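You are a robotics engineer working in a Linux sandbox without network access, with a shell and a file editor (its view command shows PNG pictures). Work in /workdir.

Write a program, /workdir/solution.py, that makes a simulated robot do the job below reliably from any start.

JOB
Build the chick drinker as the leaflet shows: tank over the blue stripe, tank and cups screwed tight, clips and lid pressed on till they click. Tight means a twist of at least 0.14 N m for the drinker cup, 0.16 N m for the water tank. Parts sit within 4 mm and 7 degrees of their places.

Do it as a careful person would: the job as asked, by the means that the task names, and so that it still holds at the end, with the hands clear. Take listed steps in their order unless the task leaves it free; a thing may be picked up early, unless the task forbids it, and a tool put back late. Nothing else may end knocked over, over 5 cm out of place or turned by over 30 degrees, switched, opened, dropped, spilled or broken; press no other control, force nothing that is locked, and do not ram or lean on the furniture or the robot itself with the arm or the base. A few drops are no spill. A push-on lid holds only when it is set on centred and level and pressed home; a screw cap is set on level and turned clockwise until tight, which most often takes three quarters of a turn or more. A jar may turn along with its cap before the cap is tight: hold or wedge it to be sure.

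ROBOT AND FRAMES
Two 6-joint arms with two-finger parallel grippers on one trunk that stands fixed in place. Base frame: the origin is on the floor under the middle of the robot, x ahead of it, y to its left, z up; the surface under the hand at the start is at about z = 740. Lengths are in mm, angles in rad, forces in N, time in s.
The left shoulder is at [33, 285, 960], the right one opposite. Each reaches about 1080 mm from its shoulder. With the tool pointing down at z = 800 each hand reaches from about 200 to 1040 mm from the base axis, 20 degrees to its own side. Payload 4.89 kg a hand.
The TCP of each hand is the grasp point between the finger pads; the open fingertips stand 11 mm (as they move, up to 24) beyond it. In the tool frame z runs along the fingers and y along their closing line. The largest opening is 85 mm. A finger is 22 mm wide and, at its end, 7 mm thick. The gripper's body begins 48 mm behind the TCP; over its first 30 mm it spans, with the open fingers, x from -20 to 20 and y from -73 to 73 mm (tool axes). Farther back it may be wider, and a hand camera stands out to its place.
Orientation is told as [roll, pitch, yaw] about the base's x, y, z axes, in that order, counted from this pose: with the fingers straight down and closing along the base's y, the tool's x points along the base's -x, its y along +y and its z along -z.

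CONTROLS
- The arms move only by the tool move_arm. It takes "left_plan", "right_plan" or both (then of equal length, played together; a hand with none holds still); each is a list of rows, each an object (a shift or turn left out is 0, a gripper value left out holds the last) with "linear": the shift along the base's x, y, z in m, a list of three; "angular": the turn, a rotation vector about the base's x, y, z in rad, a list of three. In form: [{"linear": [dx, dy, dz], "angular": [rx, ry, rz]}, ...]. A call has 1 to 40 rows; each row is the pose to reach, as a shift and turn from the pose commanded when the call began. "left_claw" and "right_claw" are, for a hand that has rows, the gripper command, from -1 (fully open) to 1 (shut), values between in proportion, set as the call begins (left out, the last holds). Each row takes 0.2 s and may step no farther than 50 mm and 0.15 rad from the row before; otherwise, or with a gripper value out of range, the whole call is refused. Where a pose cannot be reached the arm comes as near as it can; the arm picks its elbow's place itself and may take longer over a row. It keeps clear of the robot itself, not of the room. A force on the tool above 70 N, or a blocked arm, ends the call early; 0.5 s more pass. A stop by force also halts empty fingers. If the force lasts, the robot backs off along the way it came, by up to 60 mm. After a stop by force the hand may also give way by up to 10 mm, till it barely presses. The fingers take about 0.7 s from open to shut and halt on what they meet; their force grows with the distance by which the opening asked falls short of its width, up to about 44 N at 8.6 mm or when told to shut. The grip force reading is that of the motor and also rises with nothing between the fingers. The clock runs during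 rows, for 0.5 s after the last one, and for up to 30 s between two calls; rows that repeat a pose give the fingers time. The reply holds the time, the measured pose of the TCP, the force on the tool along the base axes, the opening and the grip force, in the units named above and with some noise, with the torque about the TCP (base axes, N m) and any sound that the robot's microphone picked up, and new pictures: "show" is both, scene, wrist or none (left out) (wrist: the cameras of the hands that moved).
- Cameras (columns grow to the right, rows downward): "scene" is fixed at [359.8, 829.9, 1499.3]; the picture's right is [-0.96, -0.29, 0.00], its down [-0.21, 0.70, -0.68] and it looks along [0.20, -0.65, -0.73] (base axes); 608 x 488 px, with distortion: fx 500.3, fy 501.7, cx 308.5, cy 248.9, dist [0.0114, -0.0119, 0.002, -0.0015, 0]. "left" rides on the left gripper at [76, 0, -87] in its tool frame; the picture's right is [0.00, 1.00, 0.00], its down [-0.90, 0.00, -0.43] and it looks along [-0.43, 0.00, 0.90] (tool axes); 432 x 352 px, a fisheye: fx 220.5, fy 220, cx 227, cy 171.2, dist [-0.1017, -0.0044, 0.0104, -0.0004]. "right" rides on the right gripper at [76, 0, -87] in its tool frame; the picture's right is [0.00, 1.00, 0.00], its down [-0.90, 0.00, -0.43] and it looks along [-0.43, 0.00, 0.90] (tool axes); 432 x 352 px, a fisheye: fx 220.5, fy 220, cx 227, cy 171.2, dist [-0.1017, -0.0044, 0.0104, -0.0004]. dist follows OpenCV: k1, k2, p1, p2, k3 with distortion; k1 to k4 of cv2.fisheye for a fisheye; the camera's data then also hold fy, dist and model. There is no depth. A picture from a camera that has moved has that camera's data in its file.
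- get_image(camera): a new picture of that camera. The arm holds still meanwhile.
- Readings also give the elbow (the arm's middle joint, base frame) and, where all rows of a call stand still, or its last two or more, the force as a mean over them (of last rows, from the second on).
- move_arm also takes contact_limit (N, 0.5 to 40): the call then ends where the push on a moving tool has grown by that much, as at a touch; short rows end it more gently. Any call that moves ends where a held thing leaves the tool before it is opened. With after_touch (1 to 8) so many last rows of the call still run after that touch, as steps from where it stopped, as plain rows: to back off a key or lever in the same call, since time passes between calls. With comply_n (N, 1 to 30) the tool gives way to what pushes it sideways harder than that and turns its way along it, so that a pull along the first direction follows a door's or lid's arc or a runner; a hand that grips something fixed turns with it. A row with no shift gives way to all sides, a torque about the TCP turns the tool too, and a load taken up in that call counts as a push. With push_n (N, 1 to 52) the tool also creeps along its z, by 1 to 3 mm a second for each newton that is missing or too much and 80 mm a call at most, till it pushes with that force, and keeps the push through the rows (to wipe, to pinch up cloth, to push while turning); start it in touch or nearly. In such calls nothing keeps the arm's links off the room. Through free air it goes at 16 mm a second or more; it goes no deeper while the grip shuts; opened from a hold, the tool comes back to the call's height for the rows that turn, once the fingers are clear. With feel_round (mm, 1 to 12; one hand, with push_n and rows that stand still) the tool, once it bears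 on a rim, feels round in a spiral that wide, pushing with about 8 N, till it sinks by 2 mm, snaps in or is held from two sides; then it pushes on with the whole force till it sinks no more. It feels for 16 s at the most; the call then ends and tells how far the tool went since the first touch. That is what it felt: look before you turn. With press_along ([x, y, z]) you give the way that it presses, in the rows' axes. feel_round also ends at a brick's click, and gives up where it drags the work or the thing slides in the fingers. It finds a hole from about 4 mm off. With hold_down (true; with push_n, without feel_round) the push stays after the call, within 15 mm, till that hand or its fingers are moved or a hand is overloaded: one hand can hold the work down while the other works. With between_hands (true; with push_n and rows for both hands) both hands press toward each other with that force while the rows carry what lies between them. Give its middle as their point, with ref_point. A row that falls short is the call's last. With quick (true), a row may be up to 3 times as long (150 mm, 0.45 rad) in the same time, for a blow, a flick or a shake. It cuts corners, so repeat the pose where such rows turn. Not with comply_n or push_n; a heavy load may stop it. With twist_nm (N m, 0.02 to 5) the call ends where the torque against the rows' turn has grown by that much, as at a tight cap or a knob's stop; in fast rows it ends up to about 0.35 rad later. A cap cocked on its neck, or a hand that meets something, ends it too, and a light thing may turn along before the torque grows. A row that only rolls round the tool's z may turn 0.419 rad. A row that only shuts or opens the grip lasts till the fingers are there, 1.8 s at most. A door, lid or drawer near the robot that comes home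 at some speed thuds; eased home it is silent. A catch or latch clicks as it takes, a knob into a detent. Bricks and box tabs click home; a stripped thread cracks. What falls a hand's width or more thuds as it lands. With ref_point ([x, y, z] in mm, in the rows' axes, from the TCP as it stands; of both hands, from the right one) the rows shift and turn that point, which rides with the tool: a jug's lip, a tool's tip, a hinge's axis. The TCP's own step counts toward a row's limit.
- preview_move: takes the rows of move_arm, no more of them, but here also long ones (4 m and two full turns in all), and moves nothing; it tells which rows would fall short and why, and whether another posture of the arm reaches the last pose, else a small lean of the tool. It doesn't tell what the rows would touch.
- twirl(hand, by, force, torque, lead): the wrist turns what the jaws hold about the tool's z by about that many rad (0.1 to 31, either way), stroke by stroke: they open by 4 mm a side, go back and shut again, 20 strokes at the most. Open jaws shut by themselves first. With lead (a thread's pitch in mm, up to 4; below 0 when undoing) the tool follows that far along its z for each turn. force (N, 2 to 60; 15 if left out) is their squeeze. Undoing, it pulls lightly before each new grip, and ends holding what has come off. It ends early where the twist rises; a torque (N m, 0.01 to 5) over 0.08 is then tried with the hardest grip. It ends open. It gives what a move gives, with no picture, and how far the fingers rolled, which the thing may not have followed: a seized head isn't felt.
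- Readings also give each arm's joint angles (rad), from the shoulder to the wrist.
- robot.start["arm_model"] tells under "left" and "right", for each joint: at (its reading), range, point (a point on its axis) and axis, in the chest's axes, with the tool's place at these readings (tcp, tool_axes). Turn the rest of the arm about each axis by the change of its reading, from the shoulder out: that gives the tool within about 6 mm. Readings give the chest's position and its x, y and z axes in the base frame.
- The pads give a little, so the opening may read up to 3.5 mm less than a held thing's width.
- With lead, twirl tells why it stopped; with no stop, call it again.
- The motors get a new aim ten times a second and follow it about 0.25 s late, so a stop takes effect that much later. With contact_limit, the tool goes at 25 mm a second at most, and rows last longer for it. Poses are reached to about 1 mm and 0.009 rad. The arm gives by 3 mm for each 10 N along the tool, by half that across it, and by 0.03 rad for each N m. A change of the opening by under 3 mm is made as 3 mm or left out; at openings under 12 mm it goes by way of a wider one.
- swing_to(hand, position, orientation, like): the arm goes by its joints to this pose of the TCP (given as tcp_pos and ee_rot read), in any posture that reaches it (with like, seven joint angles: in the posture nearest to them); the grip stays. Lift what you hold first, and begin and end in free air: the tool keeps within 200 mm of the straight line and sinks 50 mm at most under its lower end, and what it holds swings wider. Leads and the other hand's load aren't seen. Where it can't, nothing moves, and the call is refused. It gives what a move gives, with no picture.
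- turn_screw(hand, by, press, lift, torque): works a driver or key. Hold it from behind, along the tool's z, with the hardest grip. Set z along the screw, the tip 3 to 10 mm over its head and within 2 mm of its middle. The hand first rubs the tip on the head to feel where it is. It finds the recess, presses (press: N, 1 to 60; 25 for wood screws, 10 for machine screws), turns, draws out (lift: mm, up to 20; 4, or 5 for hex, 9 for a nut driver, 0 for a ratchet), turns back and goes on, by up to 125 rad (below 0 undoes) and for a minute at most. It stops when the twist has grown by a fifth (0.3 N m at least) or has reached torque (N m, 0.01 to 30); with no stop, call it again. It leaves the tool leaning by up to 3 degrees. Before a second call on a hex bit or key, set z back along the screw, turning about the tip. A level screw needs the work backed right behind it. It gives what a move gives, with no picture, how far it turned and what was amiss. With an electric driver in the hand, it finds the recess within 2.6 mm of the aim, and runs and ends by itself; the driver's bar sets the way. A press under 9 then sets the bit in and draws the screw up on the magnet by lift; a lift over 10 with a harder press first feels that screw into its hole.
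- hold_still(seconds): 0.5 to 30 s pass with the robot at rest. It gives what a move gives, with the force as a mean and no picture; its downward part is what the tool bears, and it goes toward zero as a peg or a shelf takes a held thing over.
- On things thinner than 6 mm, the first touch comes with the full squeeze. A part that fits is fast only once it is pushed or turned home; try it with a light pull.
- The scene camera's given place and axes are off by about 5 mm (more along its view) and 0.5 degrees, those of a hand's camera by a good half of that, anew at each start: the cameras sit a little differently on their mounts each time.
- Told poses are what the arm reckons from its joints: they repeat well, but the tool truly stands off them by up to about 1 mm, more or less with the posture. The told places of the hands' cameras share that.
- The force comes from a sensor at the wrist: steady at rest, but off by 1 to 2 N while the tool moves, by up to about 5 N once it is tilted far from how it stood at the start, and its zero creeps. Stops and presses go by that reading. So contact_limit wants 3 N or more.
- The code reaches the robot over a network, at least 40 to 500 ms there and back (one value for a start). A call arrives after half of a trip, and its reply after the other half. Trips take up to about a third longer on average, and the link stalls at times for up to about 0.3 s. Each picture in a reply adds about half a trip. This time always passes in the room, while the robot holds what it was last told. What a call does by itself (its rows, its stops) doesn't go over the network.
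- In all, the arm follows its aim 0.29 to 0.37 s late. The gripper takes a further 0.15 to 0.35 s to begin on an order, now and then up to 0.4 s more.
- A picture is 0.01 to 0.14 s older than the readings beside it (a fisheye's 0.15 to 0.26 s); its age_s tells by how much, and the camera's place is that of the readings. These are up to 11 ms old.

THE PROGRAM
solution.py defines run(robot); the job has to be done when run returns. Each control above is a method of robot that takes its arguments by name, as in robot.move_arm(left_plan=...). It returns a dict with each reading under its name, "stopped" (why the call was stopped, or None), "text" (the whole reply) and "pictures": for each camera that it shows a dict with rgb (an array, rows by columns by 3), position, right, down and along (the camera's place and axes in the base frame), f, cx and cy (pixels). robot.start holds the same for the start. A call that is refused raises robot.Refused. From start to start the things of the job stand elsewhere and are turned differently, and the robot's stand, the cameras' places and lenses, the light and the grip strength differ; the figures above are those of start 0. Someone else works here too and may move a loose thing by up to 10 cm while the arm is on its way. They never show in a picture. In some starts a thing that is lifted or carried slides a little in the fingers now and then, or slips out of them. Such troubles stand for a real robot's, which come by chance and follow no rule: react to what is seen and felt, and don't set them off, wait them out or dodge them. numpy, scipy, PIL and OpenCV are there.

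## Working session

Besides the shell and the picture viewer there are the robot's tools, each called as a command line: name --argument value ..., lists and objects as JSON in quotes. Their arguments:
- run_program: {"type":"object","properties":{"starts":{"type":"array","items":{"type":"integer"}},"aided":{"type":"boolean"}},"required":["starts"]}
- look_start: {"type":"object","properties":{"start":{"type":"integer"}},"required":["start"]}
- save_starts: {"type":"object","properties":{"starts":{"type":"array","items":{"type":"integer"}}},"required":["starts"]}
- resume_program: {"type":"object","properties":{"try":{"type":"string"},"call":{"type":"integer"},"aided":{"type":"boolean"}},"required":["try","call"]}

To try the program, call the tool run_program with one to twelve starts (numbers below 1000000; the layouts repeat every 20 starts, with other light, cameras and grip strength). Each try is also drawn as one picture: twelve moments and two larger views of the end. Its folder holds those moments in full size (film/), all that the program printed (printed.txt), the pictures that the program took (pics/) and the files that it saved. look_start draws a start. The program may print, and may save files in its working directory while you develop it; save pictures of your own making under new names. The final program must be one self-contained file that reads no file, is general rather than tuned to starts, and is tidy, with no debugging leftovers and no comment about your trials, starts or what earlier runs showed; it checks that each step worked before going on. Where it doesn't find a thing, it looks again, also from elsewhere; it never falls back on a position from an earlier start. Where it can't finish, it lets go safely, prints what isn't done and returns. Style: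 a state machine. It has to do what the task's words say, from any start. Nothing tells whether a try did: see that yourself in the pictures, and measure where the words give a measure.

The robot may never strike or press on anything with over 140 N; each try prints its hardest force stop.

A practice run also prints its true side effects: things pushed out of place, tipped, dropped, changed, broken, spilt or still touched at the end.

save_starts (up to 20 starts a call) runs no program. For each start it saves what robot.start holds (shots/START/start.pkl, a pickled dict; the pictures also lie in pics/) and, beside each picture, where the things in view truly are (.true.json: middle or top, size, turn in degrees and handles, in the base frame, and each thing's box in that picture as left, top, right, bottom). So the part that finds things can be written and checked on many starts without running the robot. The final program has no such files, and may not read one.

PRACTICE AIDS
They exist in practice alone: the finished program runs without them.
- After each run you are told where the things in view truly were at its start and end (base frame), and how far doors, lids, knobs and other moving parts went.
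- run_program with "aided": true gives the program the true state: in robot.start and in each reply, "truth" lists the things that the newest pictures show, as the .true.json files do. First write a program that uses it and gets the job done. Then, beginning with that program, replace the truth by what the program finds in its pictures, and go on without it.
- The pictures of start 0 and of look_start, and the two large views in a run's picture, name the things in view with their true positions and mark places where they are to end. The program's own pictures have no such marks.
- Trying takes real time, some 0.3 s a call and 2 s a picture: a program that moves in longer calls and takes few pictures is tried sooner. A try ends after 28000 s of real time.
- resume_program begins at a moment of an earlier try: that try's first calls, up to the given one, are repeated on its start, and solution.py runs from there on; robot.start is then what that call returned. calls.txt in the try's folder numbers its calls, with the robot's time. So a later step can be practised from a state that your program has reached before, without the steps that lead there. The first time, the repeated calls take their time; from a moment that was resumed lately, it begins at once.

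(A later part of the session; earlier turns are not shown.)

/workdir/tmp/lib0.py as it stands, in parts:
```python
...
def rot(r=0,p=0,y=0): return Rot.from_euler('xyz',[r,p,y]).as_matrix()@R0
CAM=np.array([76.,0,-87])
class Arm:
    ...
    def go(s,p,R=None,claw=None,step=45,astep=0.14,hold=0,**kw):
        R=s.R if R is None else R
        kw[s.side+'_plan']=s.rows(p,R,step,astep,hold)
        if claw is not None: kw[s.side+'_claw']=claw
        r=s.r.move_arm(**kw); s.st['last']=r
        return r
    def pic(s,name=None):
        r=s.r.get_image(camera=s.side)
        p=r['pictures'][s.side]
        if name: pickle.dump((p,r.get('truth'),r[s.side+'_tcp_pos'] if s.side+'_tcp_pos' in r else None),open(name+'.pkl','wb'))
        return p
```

run_program --starts '[0]' --aided true

```text
start 0: the program ran to its end; ended at 24 s after 26 calls; force stops 0; side effects: none; picture: runs/004_start0/film.png
truly, at the start (base frame, mm): square pipe middle [605.0, 118.0, 755.0], turned -102.0 degrees; end plug middle [493.0, 536.0, 752.0], turned -156.0 degrees; end plug middle [850.0, 400.0, 752.0], turned -40.0 degrees; cup float middle [489.0, -236.0, 761.0], turned -19.0 degrees; cup float middle [456.0, -177.0, 761.0], turned 147.0 degrees; cup float middle [512.0, 47.0, 761.0], turned 167.0 degrees; tank strainer middle [774.0, -37.0, 760.0], turned -86.0 degrees; saddle clip middle [566.0, 539.0, 749.0], turned -77.0 degrees; saddle clip middle [506.0, 417.0, 749.0], turned 71.0 degrees; drinker cup middle [895.0, 20.0, 759.0], turned -5.0 degrees; drinker cup middle [896.0, -166.0, 759.0], turned 116.0 degrees; drinker cup middle [710.0, -173.0, 759.0], turned 72.0 degrees; water tank middle [773.0, -310.0, 810.0], turned 59.0 degrees;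 tank lid middle [741.0, 440.0, 754.0], turned 132.0 degrees; drinker stand middle [735.0, 180.0, 779.0], turned -90.0 degrees
truly, at the end (base frame, mm): square pipe middle [605.0, 118.0, 755.0], turned -102.0 degrees; end plug middle [493.0, 536.0, 752.0], turned -156.0 degrees; end plug middle [850.0, 400.0, 752.0], turned -40.0 degrees; cup float middle [489.0, -236.0, 761.0], turned -19.0 degrees; cup float middle [456.0, -177.0, 761.0], turned 147.0 degrees; cup float middle [512.0, 47.0, 761.0], turned 167.0 degrees; tank strainer middle [774.0, -37.0, 760.0], turned -86.0 degrees; saddle clip middle [566.0, 539.0, 749.0], turned -77.0 degrees; saddle clip middle [506.0, 417.0, 749.0], turned 71.0 degrees; drinker cup middle [895.0, 20.0, 759.0], turned -5.0 degrees; drinker cup middle [896.0, -166.0, 759.0], turned 116.0 degrees; drinker cup middle [710.0, -173.0, 759.0], turned 72.0 degrees; water tank middle [773.0, -310.0, 810.0], turned 59.0 degrees; tank lid middle [741.0, 440.0, 754.0], turned 132.0 degrees; leaflet middle [1042.0, 53.0, 873.0], turned -90.0 degrees; drinker stand middle [735.0, 180.0, 779.0], turned -90.0 degrees
None [1012.8, 210.2, 980.5] [-2.6, 1.1, 0.6]
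None [1013.5, 104.8, 981.2] [-2.2, 1.3, 0.9]
None [1012.9, 30.4, 980.9] [-1.7, 0.9, 0.8]
None [1011.7, 27.3, 980.9] [-2.0, 1.1, 1.1]
None [1003.1, 3.4, 966.5] [-2.3, 1.0, 0.7]
None [974.7, -0.4, 905.2] [-1.9, 0.7, 0.8]
None [974.9, 105.1, 905.5] [-2.1, 0.5, 0.8]
None [974.7, 210.2, 905.1] [-2.2, 0.7, 0.7]
None [940.6, 210.2, 837.9] [-2.0, 1.0, 0.9]
None [940.7, 104.6, 838.6] [-2.5, 1.3, 0.4]
None [941.2, -0.2, 838.3] [-2.1, 1.0, 0.7]
None [940.8, -104.9, 838.7] [-2.3, 0.8, 0.1]
```

```bash
cd /workdir; cat > tmp/cam.py <<'E'
import numpy as np, cv2, pickle
def project(c,P):
    P=np.asarray(P,float); d=P-np.asarray(c['position'])
    x=d@np.asarray(c['right']); y=d@np.asarray(c['down']); z=d@np.asarray(c['along'])
    k=c['dist']
    if c['model']=='fisheye':
        r=np.hypot(x,y)+1e-9; th=np.arctan2(r,z); t2=th*th
        td=th*(1+t2*(k[0]+t2*(k[1]+t2*(k[2]+t2*k[3]))))
        u=x/r*td; v=y/r*td
    else:
        a=x/z;b=y/z;r2=a*a+b*b; g=1+r2*(k[0]+r2*(k[1]+r2*k[4]))
        u=a*g+2*k[2]*a*b+k[3]*(r2+2*a*a); v=b*g+k[2]*(r2+2*b*b)+2*k[3]*a*b
    return np.stack([u*c['f']+c['cx'],v*c['fy']+c['cy']],-1)
def warp(c,P):
    uv=project(c,P).astype(np.float32)
    return cv2.remap(c['rgb'],uv[...,0],uv[...,1],cv2.INTER_CUBIC)
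E
cat > tmp/leaf.py <<'E'
import sys; sys.path.insert(0,'tmp')
from cam import *
out=[]
for k in range(12):
    c=pickle.load(open(f'runs/004_start0/leaf{k}.pkl','rb'))[0]
    im=cv2.resize(c['rgb'][::-1,::-1,::-1],None,fx=2,fy=2,interpolation=cv2.INTER_CUBIC)
    out.append(im)
cv2.imwrite('tmp/l0.png',np.vstack([np.hstack(out[0:2]),np.hstack([out[2],out[5]])]))
cv2.imwrite('tmp/l1.png',np.vstack([np.hstack([out[7],out[6]]),np.hstack([out[8],out[9]])]))
cv2.imwrite('tmp/l2.png',np.hstack([out[10],out[11]]))
E
python3 tmp/leaf.py
```

```text
(no output)
```

View /workdir/tmp/l0.png

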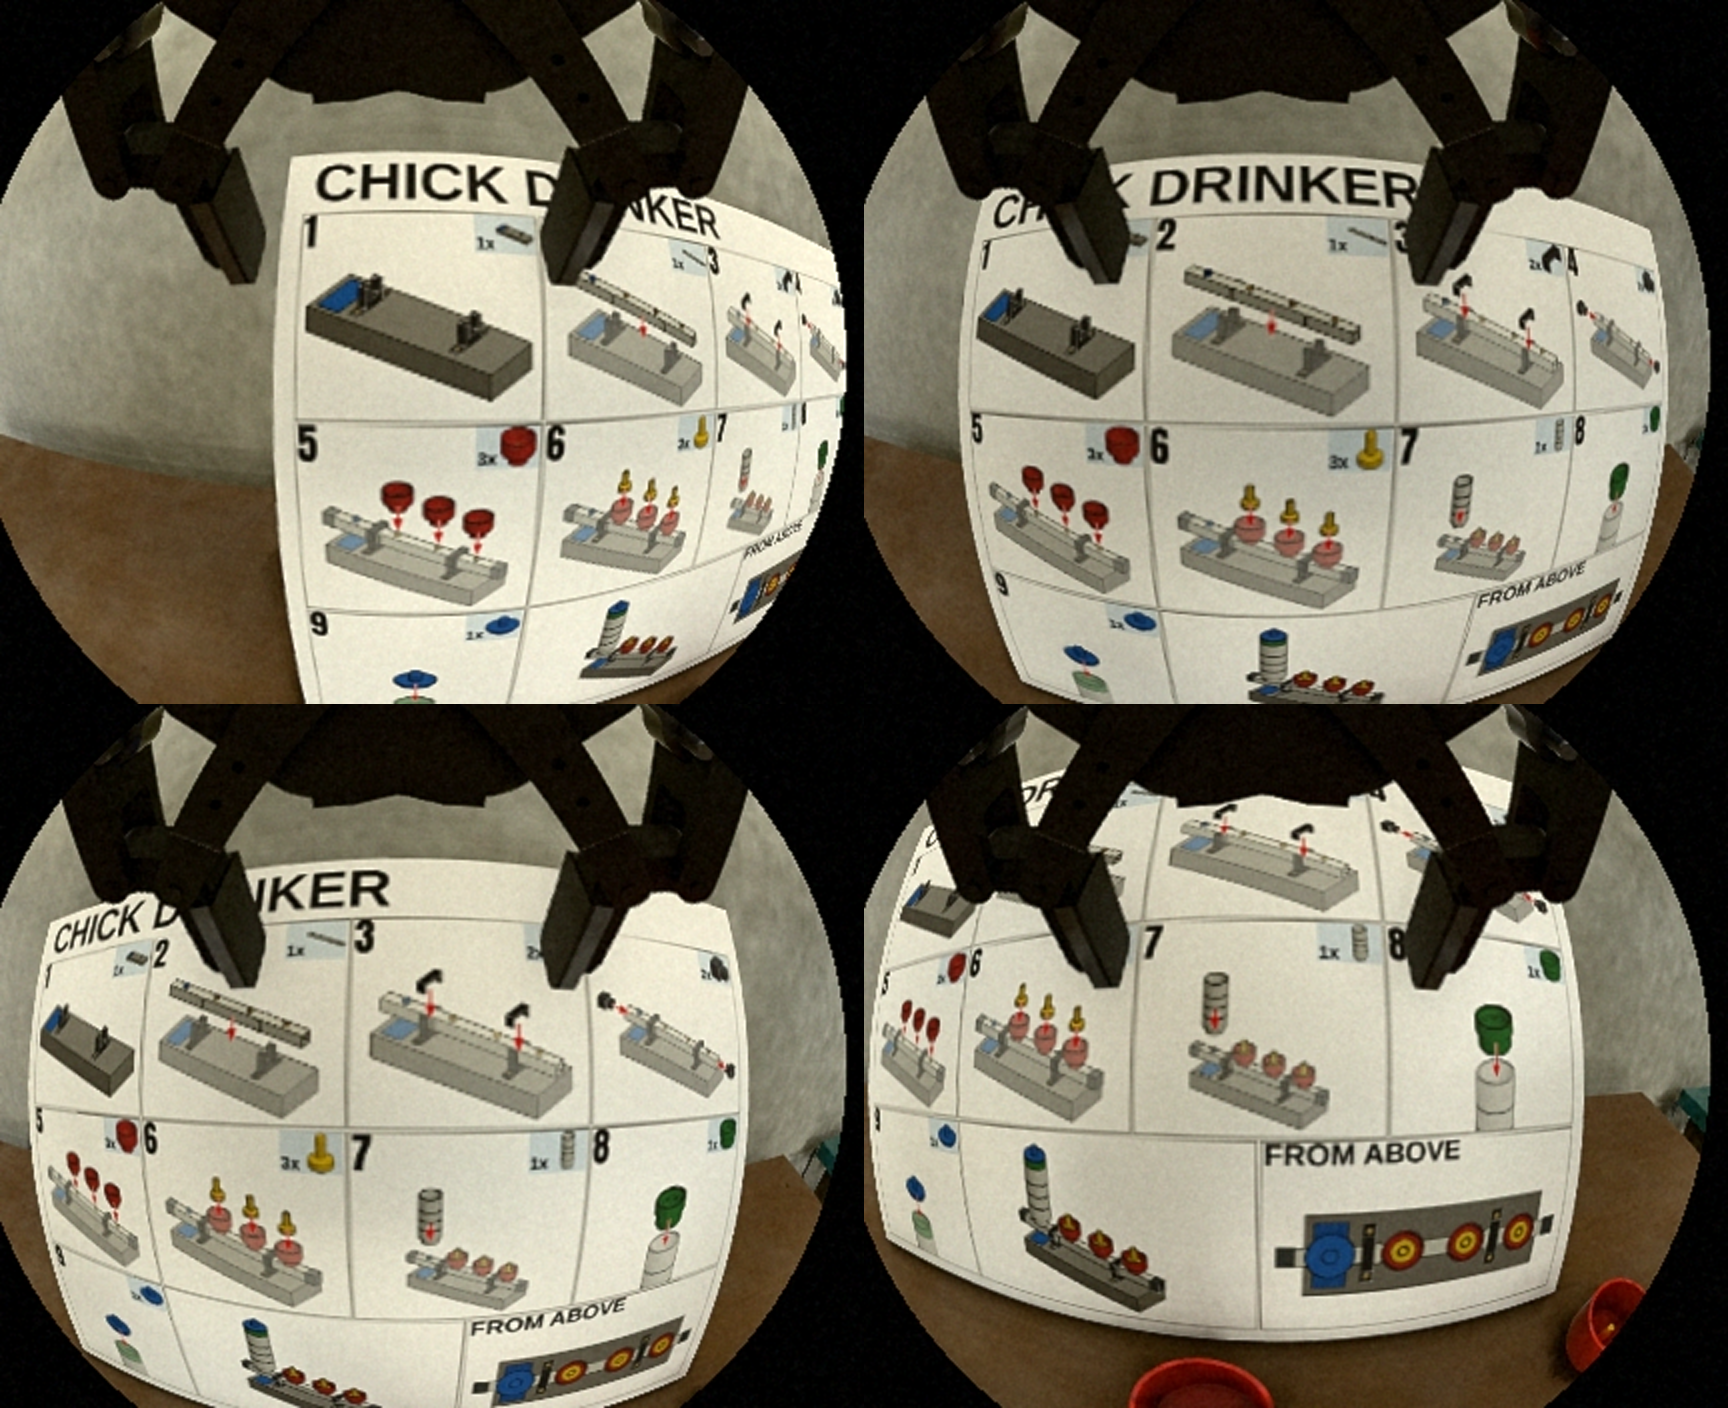

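View /workdir/tmp/l1.png

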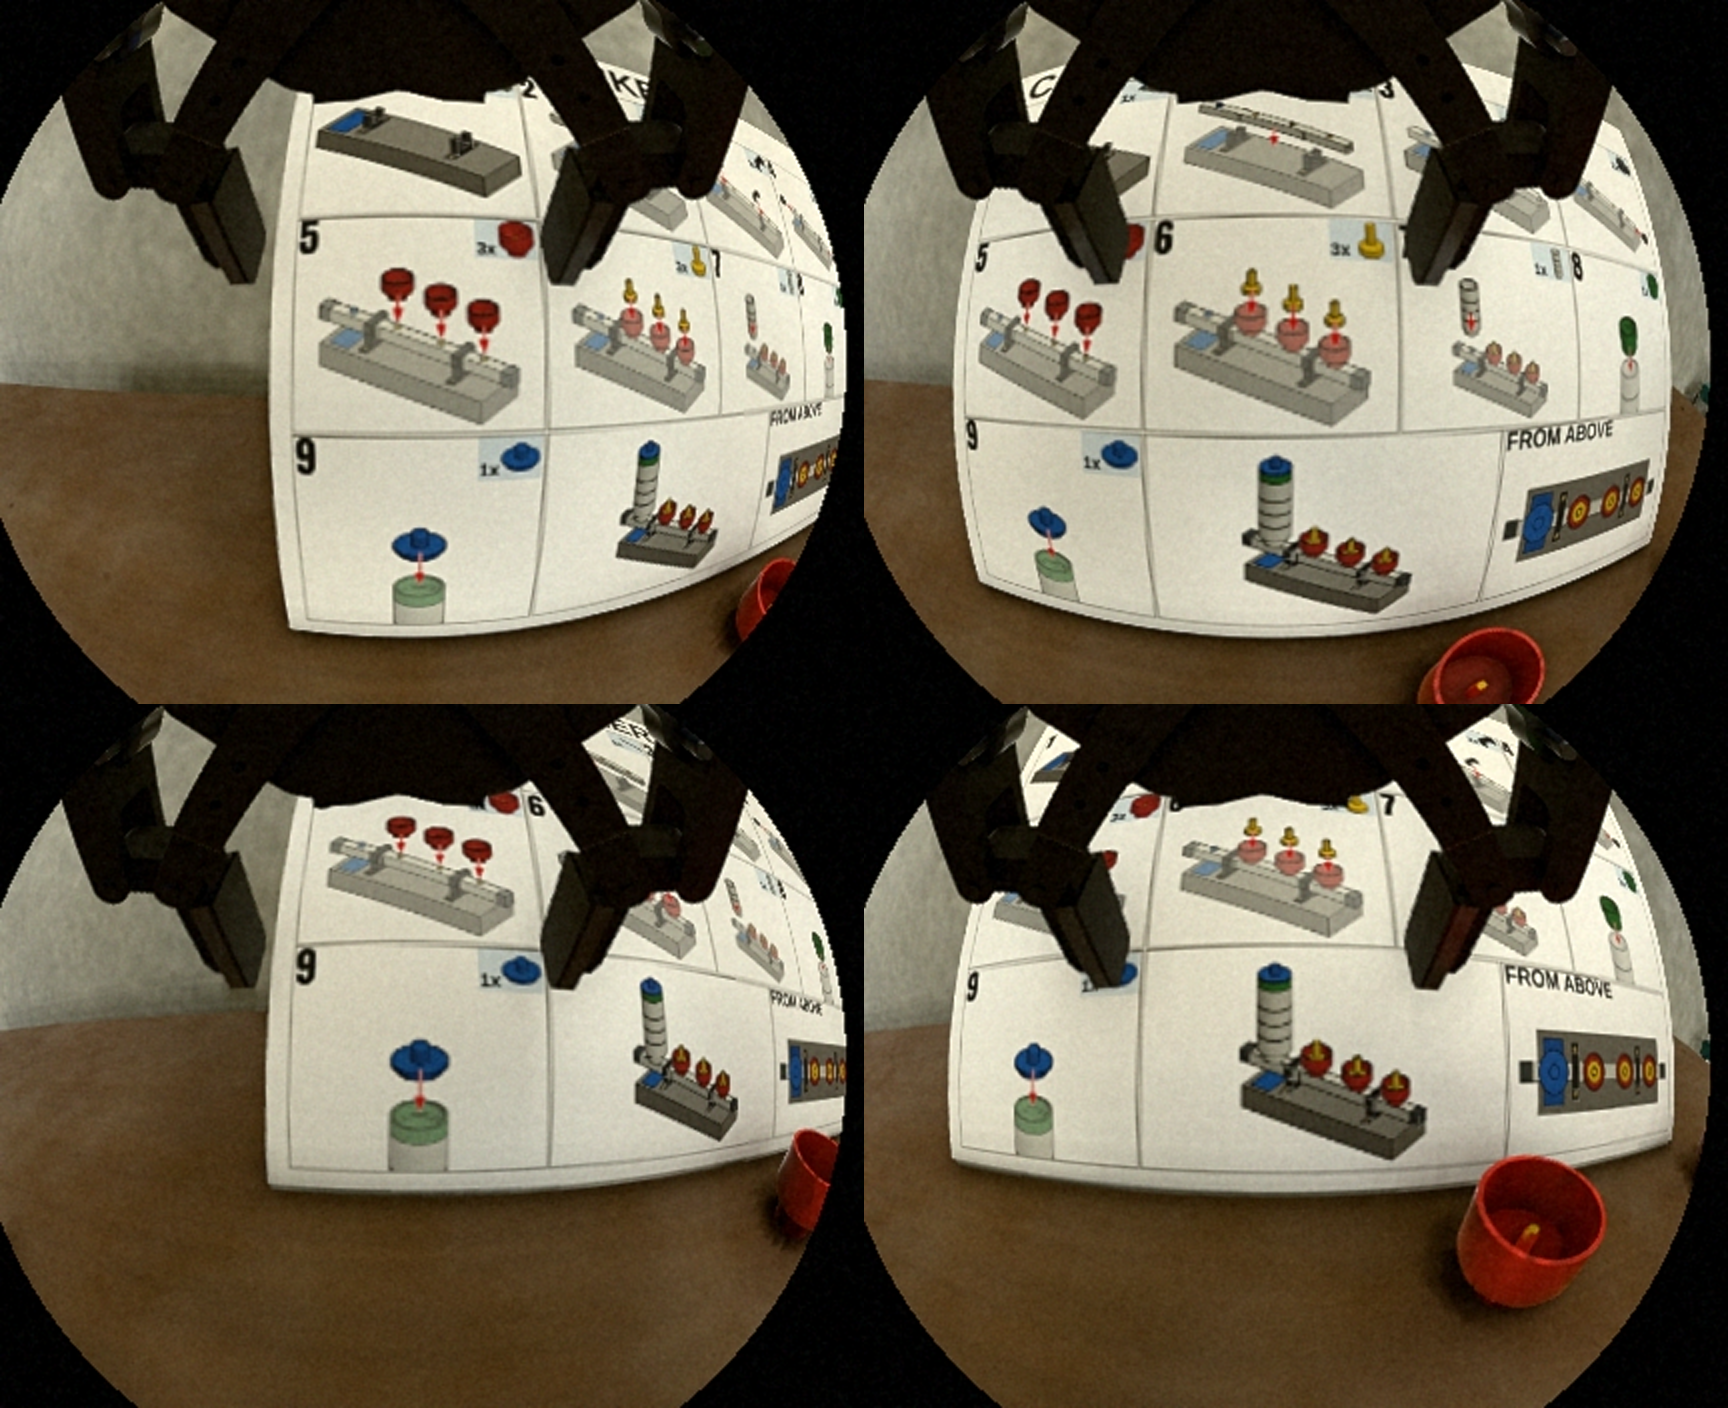

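```bash
cd /workdir; cat tmp/lib0.py > solution.py; cat >> solution.py <<'E'
def run(robot):
    st={'last':robot.start}
    L=Arm(robot,'left',st); Rr=Arm(robot,'right',st)
    Rr.go([500,-450,1050])
    def view(A,name,P,dist,pitch,yaw,zmin=800):
        R=rot(0,pitch,yaw); along=R@np.array([-0.43,0,0.90])
        p=np.array(P)-along*dist-R@CAM
        if p[2]<zmin: p[2]=zmin
        A.go([A.p[0],A.p[1],max(A.p[2],900)])
        A.go([p[0],p[1],max(p[2],900)],R)
        r=A.go(p,R,hold=1)
        print(name,r['stopped'],np.round(p),r[A.side+'_tcp_pos'],r[A.side+'_ee_rot'])
        A.pic(name)
    view(L,'sad0',[735,255,805],150,0.44,0,845)
    view(L,'sad1',[735,255,805],150,-0.3,0,845)
    view(L,'sad2',[735,255,805],150,-0.3,-1.57,845)
    view(L,'sad3',[735,95,805],150,-0.3,-1.57,845)
    view(L,'sad4',[735,95,805],150,0.44,0,845)
    view(L,'pipe0',[625,210,765],140,0.44,0,800)
    view(L,'pipe1',[585,40,765],140,0.44,0,800)
    view(L,'pipe2',[625,210,765],140,-0.3,0,800)
    view(L,'pipe3',[585,40,765],140,-0.3,0,800)
    view(L,'pipe4',[636,265,755],140,-0.4,-1.78,800)
    view(L,'plug0',[493,536,752],125,0.44,0,775)
    view(L,'plug1',[493,536,752],125,-0.4,-1.15,775)
    view(L,'plug2',[493,536,752],125,-0.4,0.42,775)
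    view(L,'clip0',[566,539,750],125,0.44,0,775)
    view(L,'clip1',[566,539,750],125,-0.4,-1.34,775)
    view(L,'clip2',[506,417,750],125,-0.6,1.24,775)
    view(L,'lid0',[741,440,755],130,0.44,0,780)
    view(L,'lid1',[741,440,755],130,-0.6,0,780)
    L.go([L.p[0],L.p[1],950]); L.go([500,450,1000],rot())
    view(Rr,'cup0',[710,-173,765],130,0.44,0,790)
    view(Rr,'cup1',[710,-173,765],130,-0.5,0,790)
    view(Rr,'str0',[774,-37,765],130,0.44,0,795)
    view(Rr,'str1',[774,-37,765],130,-0.5,0,795)
    view(Rr,'flo0',[512,47,765],130,0.44,0,795)
    view(Rr,'flo1',[512,47,765],130,-0.5,0.3,795)
    view(Rr,'tank0',[773,-310,880],140,0.44,0,905)
    view(Rr,'tank1',[773,-310,800],230,-0.6,0,795)
E
```

```text
(no output)
```

run_program --starts '[0]' --aided true

```text
start 0: the program ran to its end; ended at 149 s after 107 calls; force stops 0; side effects: none; picture: runs/005_start0/film.png
truly, at the start (base frame, mm): square pipe middle [605.0, 118.0, 755.0], turned -102.0 degrees; end plug middle [493.0, 536.0, 752.0], turned -156.0 degrees; end plug middle [850.0, 400.0, 752.0], turned -40.0 degrees; cup float middle [489.0, -236.0, 761.0], turned -19.0 degrees; cup float middle [456.0, -177.0, 761.0], turned 147.0 degrees; cup float middle [512.0, 47.0, 761.0], turned 167.0 degrees; tank strainer middle [774.0, -37.0, 760.0], turned -86.0 degrees; saddle clip middle [566.0, 539.0, 749.0], turned -77.0 degrees; saddle clip middle [506.0, 417.0, 749.0], turned 71.0 degrees; drinker cup middle [895.0, 20.0, 759.0], turned -5.0 degrees; drinker cup middle [896.0, -166.0, 759.0], turned 116.0 degrees; drinker cup middle [710.0, -173.0, 759.0], turned 72.0 degrees; water tank middle [773.0, -310.0, 810.0], turned 59.0 degrees; tank lid middle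 [741.0, 440.0, 754.0], turned 132.0 degrees; drinker stand middle [735.0, 180.0, 779.0], turned -90.0 degrees
truly, at the end (base frame, mm): square pipe middle [605.0, 118.0, 755.0], turned -102.0 degrees; end plug middle [493.0, 536.0, 752.0], turned -156.0 degrees; end plug middle [850.0, 400.0, 752.0], turned -40.0 degrees; cup float middle [512.0, 47.0, 761.0], turned 167.0 degrees; tank strainer middle [774.0, -37.0, 760.0], turned -86.0 degrees; saddle clip middle [566.0, 539.0, 749.0], turned -77.0 degrees; saddle clip middle [506.0, 417.0, 749.0], turned 71.0 degrees; drinker cup middle [895.0, 20.0, 759.0], turned -5.0 degrees; drinker cup middle [896.0, -166.0, 759.0], turned 116.0 degrees; drinker cup middle [710.0, -173.0, 759.0], turned 72.0 degrees; water tank middle [773.0, -310.0, 810.0], turned 59.0 degrees; tank lid middle [741.0, 440.0, 754.0], turned 132.0 degrees; drinker stand middle [735.0, 180.0, 779.0], turned -90.0 degrees
sad0 None [766. 255. 845.] [765.6, 255.4, 845.0] [0.0, 0.434, 0.007]
sad1 None [732. 255. 854.] [731.6, 254.8, 854.7] [0.002, -0.304, -0.003]
sad2 None [735. 258. 854.] [734.8, 258.5, 854.3] [0.0, -0.297, -1.573]
sad3 None [735.  98. 854.] [734.9, 98.7, 854.1] [0.0, -0.304, -1.571]
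sad4 None [766.  95. 845.] [765.6, 95.1, 844.5] [-0.002, 0.441, 0.0]
pipe0 None [656. 210. 800.] [656.1, 209.7, 799.9] [0.002, 0.44, -0.007]
pipe1 None [616.  40. 800.] [616.0, 40.4, 799.8] [-0.006, 0.441, -0.002]
pipe2 None [629. 210. 807.] [628.6, 210.0, 807.1] [-0.003, -0.299, 0.0]
pipe3 None [589.  40. 807.] [588.8, 39.8, 807.8] [0.003, -0.299, 0.002]
pipe4 None [636. 266. 800.] [636.0, 265.7, 800.6] [0.0, -0.393, -1.78]
plug0 None [524. 536. 775.] [524.3, 536.4, 774.7] [0.004, 0.44, 0.0]
plug1 None [497. 526. 784.] [497.3, 525.4, 784.1] [-0.005, -0.402, -1.148]
plug2 None [503. 540. 784.] [502.2, 540.5, 783.5] [-0.005, -0.403, 0.419]
clip0 None [597. 539. 775.] [598.0, 538.9, 775.3] [-0.003, 0.438, -0.005]
clip1 None [568. 529. 782.] [567.6, 529.0, 781.7] [0.002, -0.399, -1.34]
clip2 None [507. 421. 784.] [507.9, 420.7, 783.3] [0.0, -0.602, 1.238]
lid0 None [772. 440. 780.] [771.4, 440.0, 780.0] [-0.002, 0.44, -0.002]
lid1 None [741. 440. 791.] [740.5, 439.8, 790.9] [-0.003, -0.597, 0.0]
cup0 None [ 741. -173.  790.] [741.2, -173.7, 790.4] [-0.002, 0.443, -0.007]
cup1 None [ 713. -173.  801.] [713.1, -173.3, 800.9] [0.0, -0.498, -0.003]
str0 None [805. -37. 795.] [795.8, -47.1, 864.3] [0.0, 0.369, 0.0]
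str1 None [777. -37. 801.] [776.8, -37.0, 800.6] [0.002, -0.499, -0.002]
flo0 None [543.  47. 795.] [542.9, 47.5, 793.5] [-0.002, 0.445, 0.0]
flo1 None [515.  48. 801.] [515.1, 47.3, 801.1] [-0.002, -0.503, 0.306]
tank0 None [ 804. -310.  909.] [803.9, -310.1, 908.2] [-0.005, 0.44, -0.005]
tank1 None [ 686. -310.  886.] [686.4, -309.8, 886.4] [-0.002, -0.597, 0.005]
```

```bash
cd /workdir; cat > tmp/crop.py <<'E'
import sys; sys.path.insert(0,'tmp')
from cam import *
run=sys.argv[1]; half=int(sys.argv[2]); cols=int(sys.argv[3]); names=sys.argv[4:]
out=[]
for n in names:
    c=pickle.load(open(f'runs/{run}/{n}.pkl','rb'))[0]
    im=c['rgb'][max(0,171-half):171+half,227-half:227+half,::-1]
    im=(255*(im/255.)**0.65).astype(np.uint8)
    im=cv2.resize(im,(480,480),interpolation=cv2.INTER_CUBIC)
    cv2.putText(im,n,(5,20),0,0.7,(0,255,0),2)
    out.append(im)
while len(out)%cols: out.append(np.zeros_like(out[0]))
cv2.imwrite('tmp/c.png',np.vstack([np.hstack(out[i:i+cols]) for i in range(0,len(out),cols)]))
E
python3 tmp/crop.py 005_start0 80 3 sad0 sad1 sad2 sad3 sad4 pipe4; cp tmp/c.png tmp/c1.png; python3 tmp/crop.py 005_start0 50 3 plug0 plug1 plug2 clip0 clip1 clip2;  cp tmp/c.png tmp/c2.png; python3 tmp/crop.py 005_start0 130 2 pipe0 pipe1 pipe2 pipe3;  cp tmp/c.png tmp/c3.png
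```

```text
(no output)
```

View /workdir/tmp/c1.png

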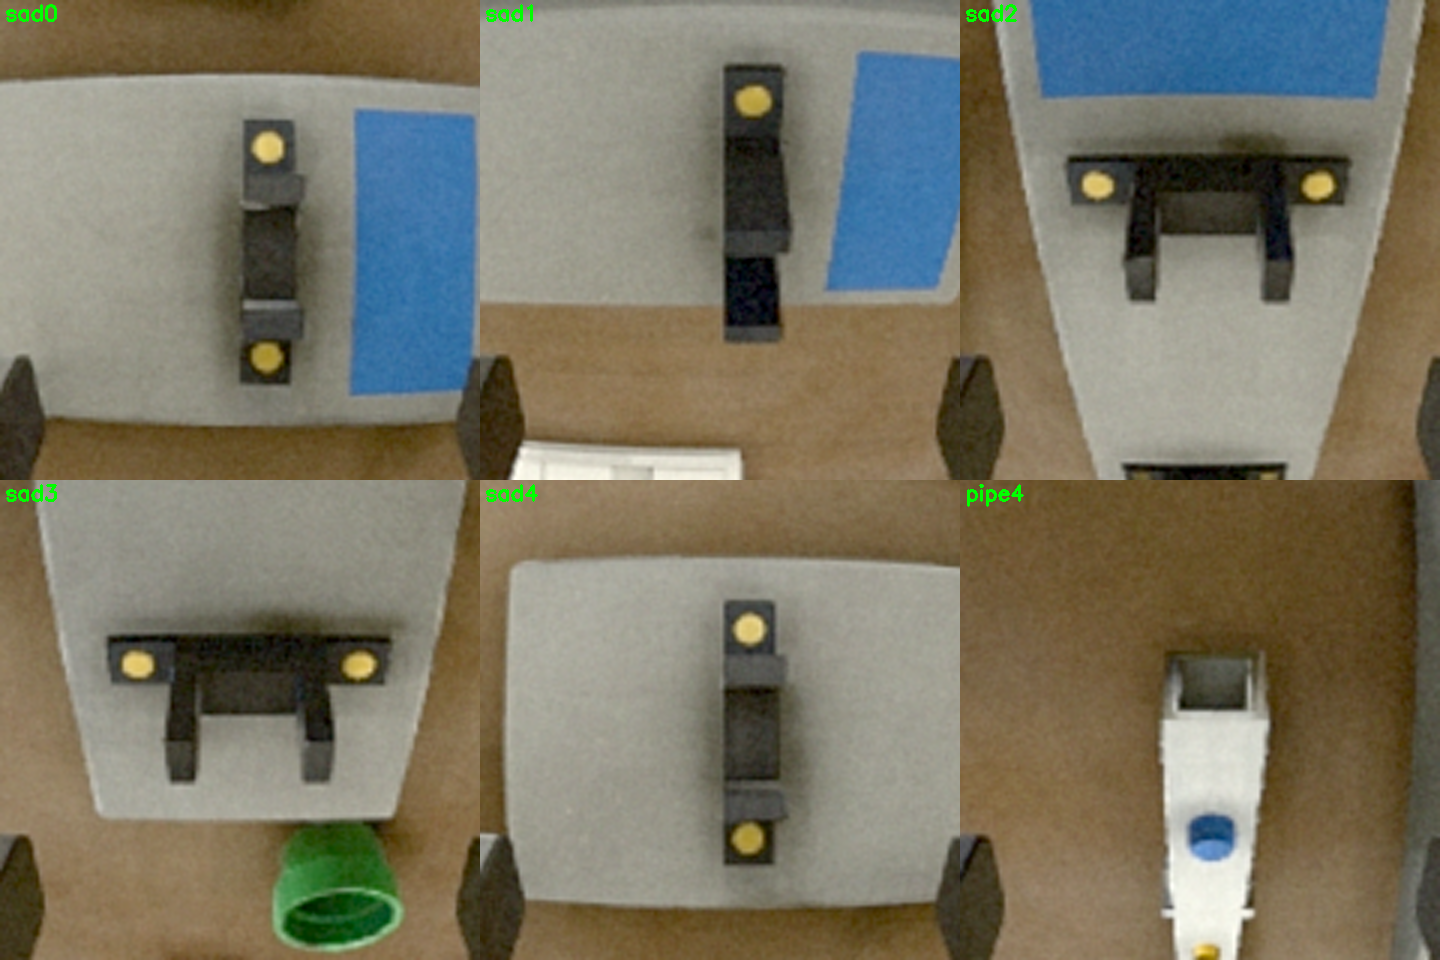

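View /workdir/tmp/c2.png

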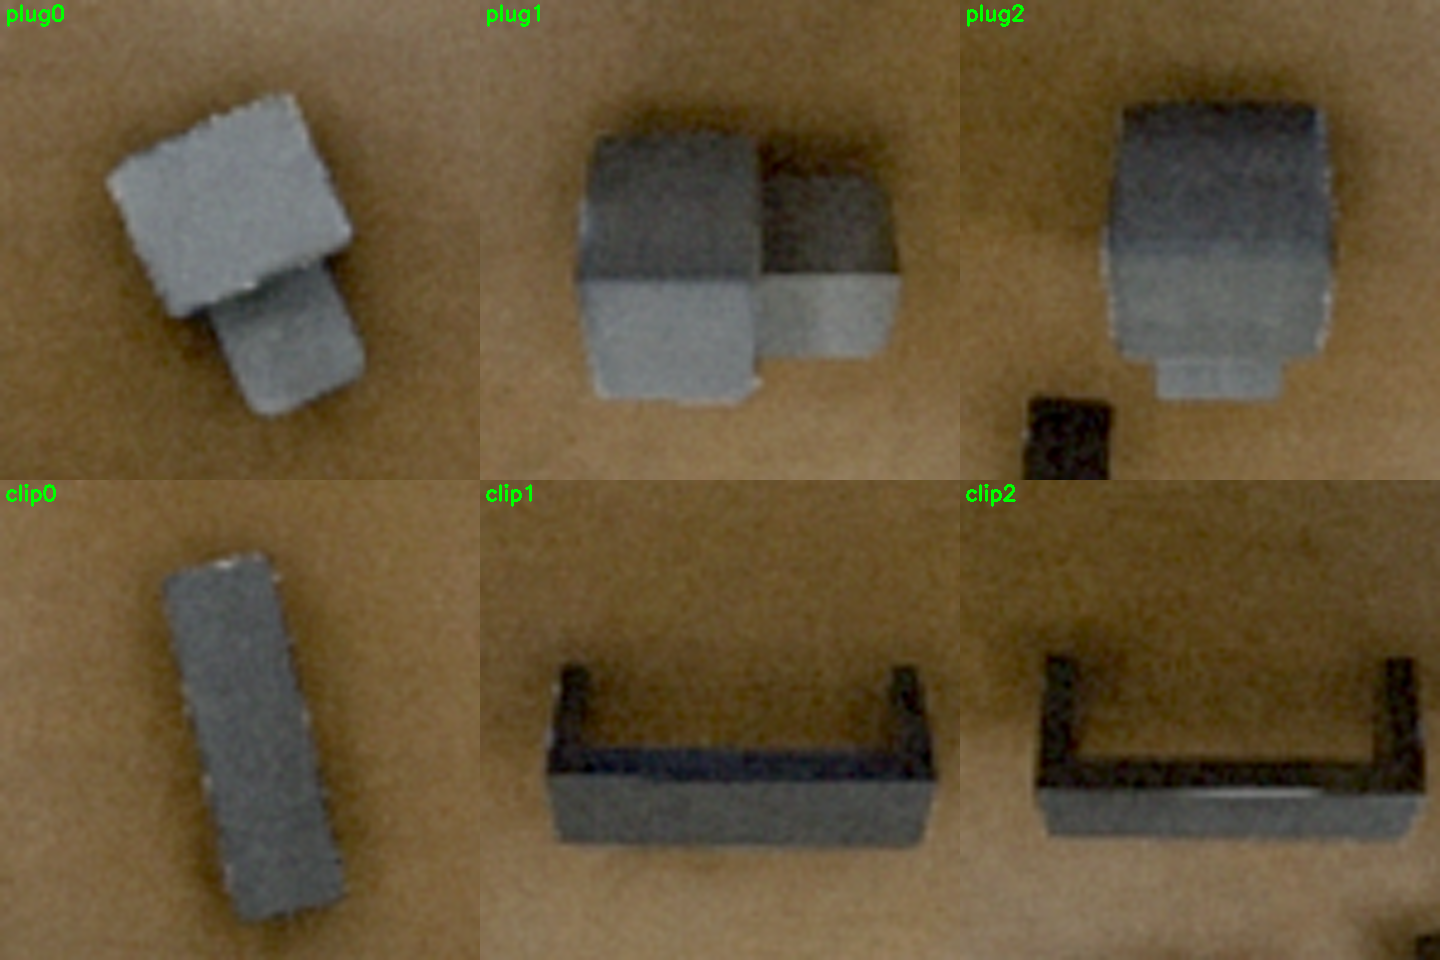

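View /workdir/tmp/c3.png

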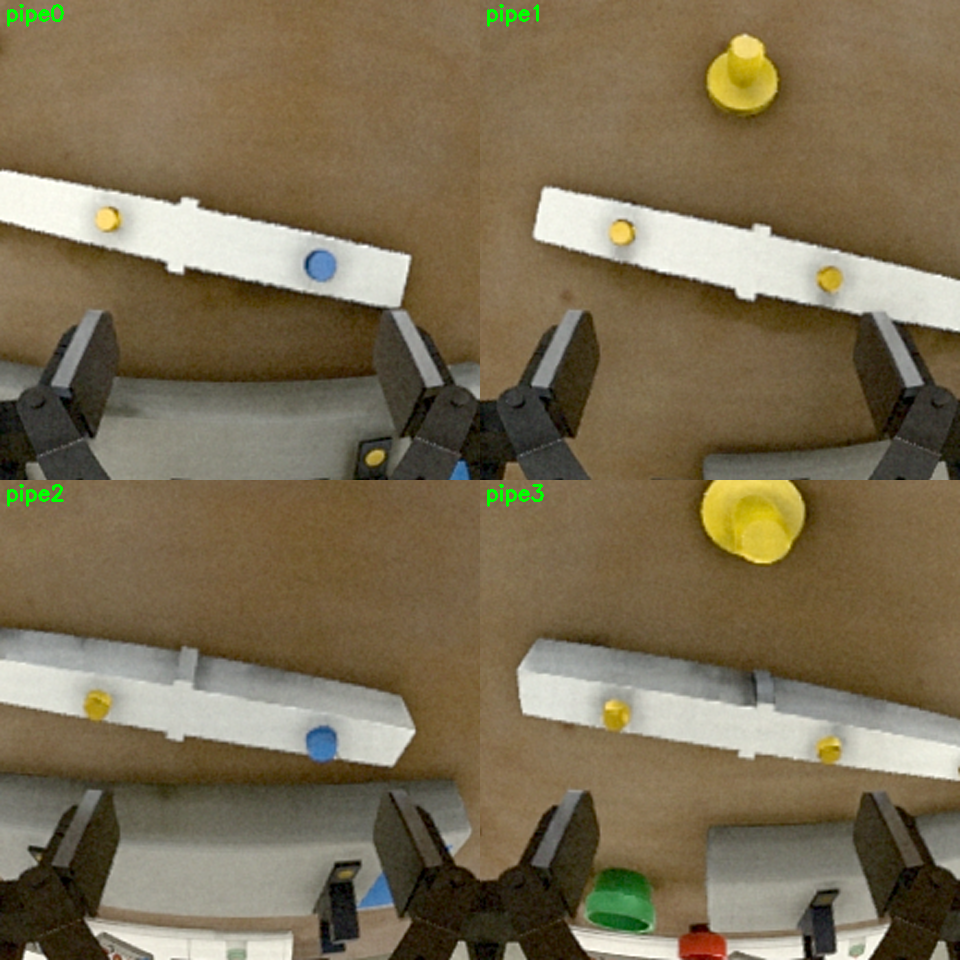

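```bash
cd /workdir; python3 tmp/crop.py 005_start0 65 4 lid0 lid1 cup0 cup1 str0 str1 flo0 flo1 ; cp tmp/c.png tmp/c1.png; python3 tmp/crop.py 005_start0 100 2 tank0 tank1;  cp tmp/c.png tmp/c2.png
```

```text
(no output)
```

View /workdir/tmp/c1.png

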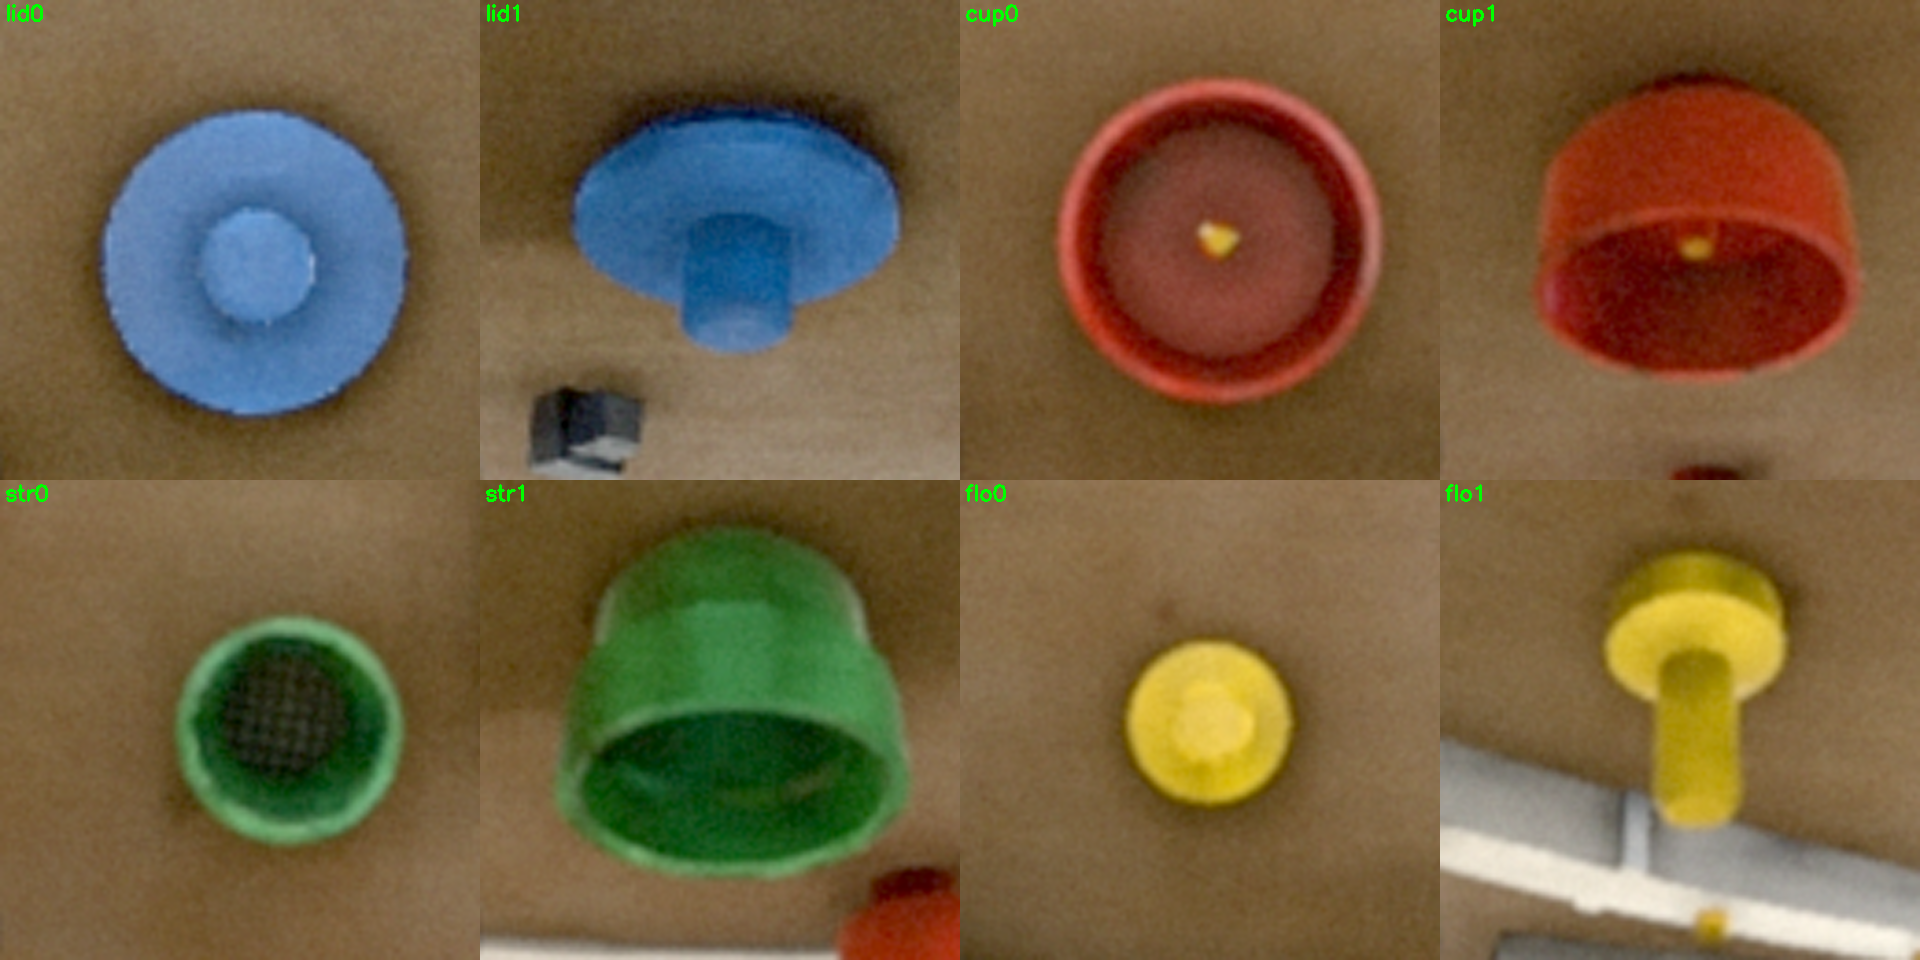

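View /workdir/tmp/c2.png

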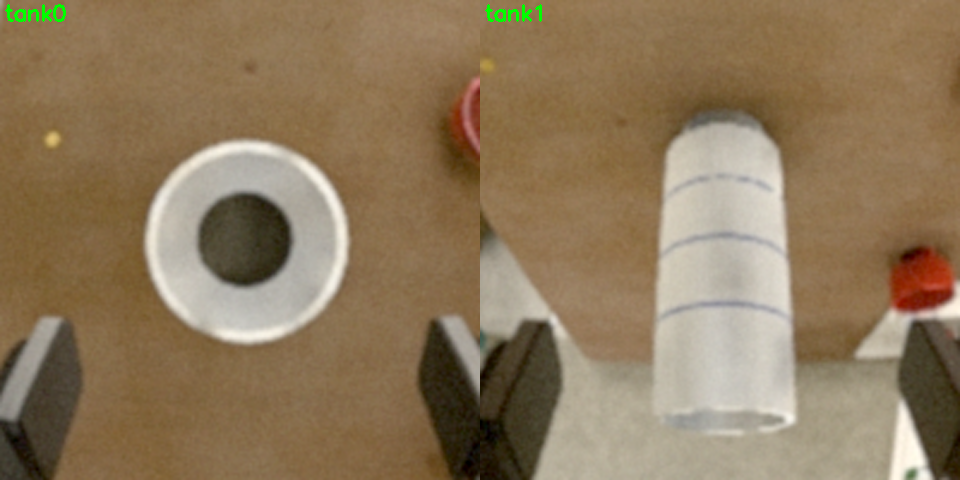

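```bash
cd /workdir; python3 - <<'E'
import pickle, numpy as np, cv2
ims=[];h=[]
for s in range(6,20):
    d=pickle.load(open(f'shots/{s}/start.pkl','rb'))
    im=cv2.resize(d['pictures']['scene']['rgb'],(380,305),interpolation=cv2.INTER_AREA)[:,:,::-1].copy(); cv2.putText(im,str(s),(5,20),0,0.7,(0,255,0),2); ims.append(im)
ims.append(np.zeros_like(ims[0]))
cv2.imwrite('tmp/c1.png',np.vstack([np.hstack(ims[i:i+5]) for i in range(0,15,5)]))
E
```

```text
(no output)
```

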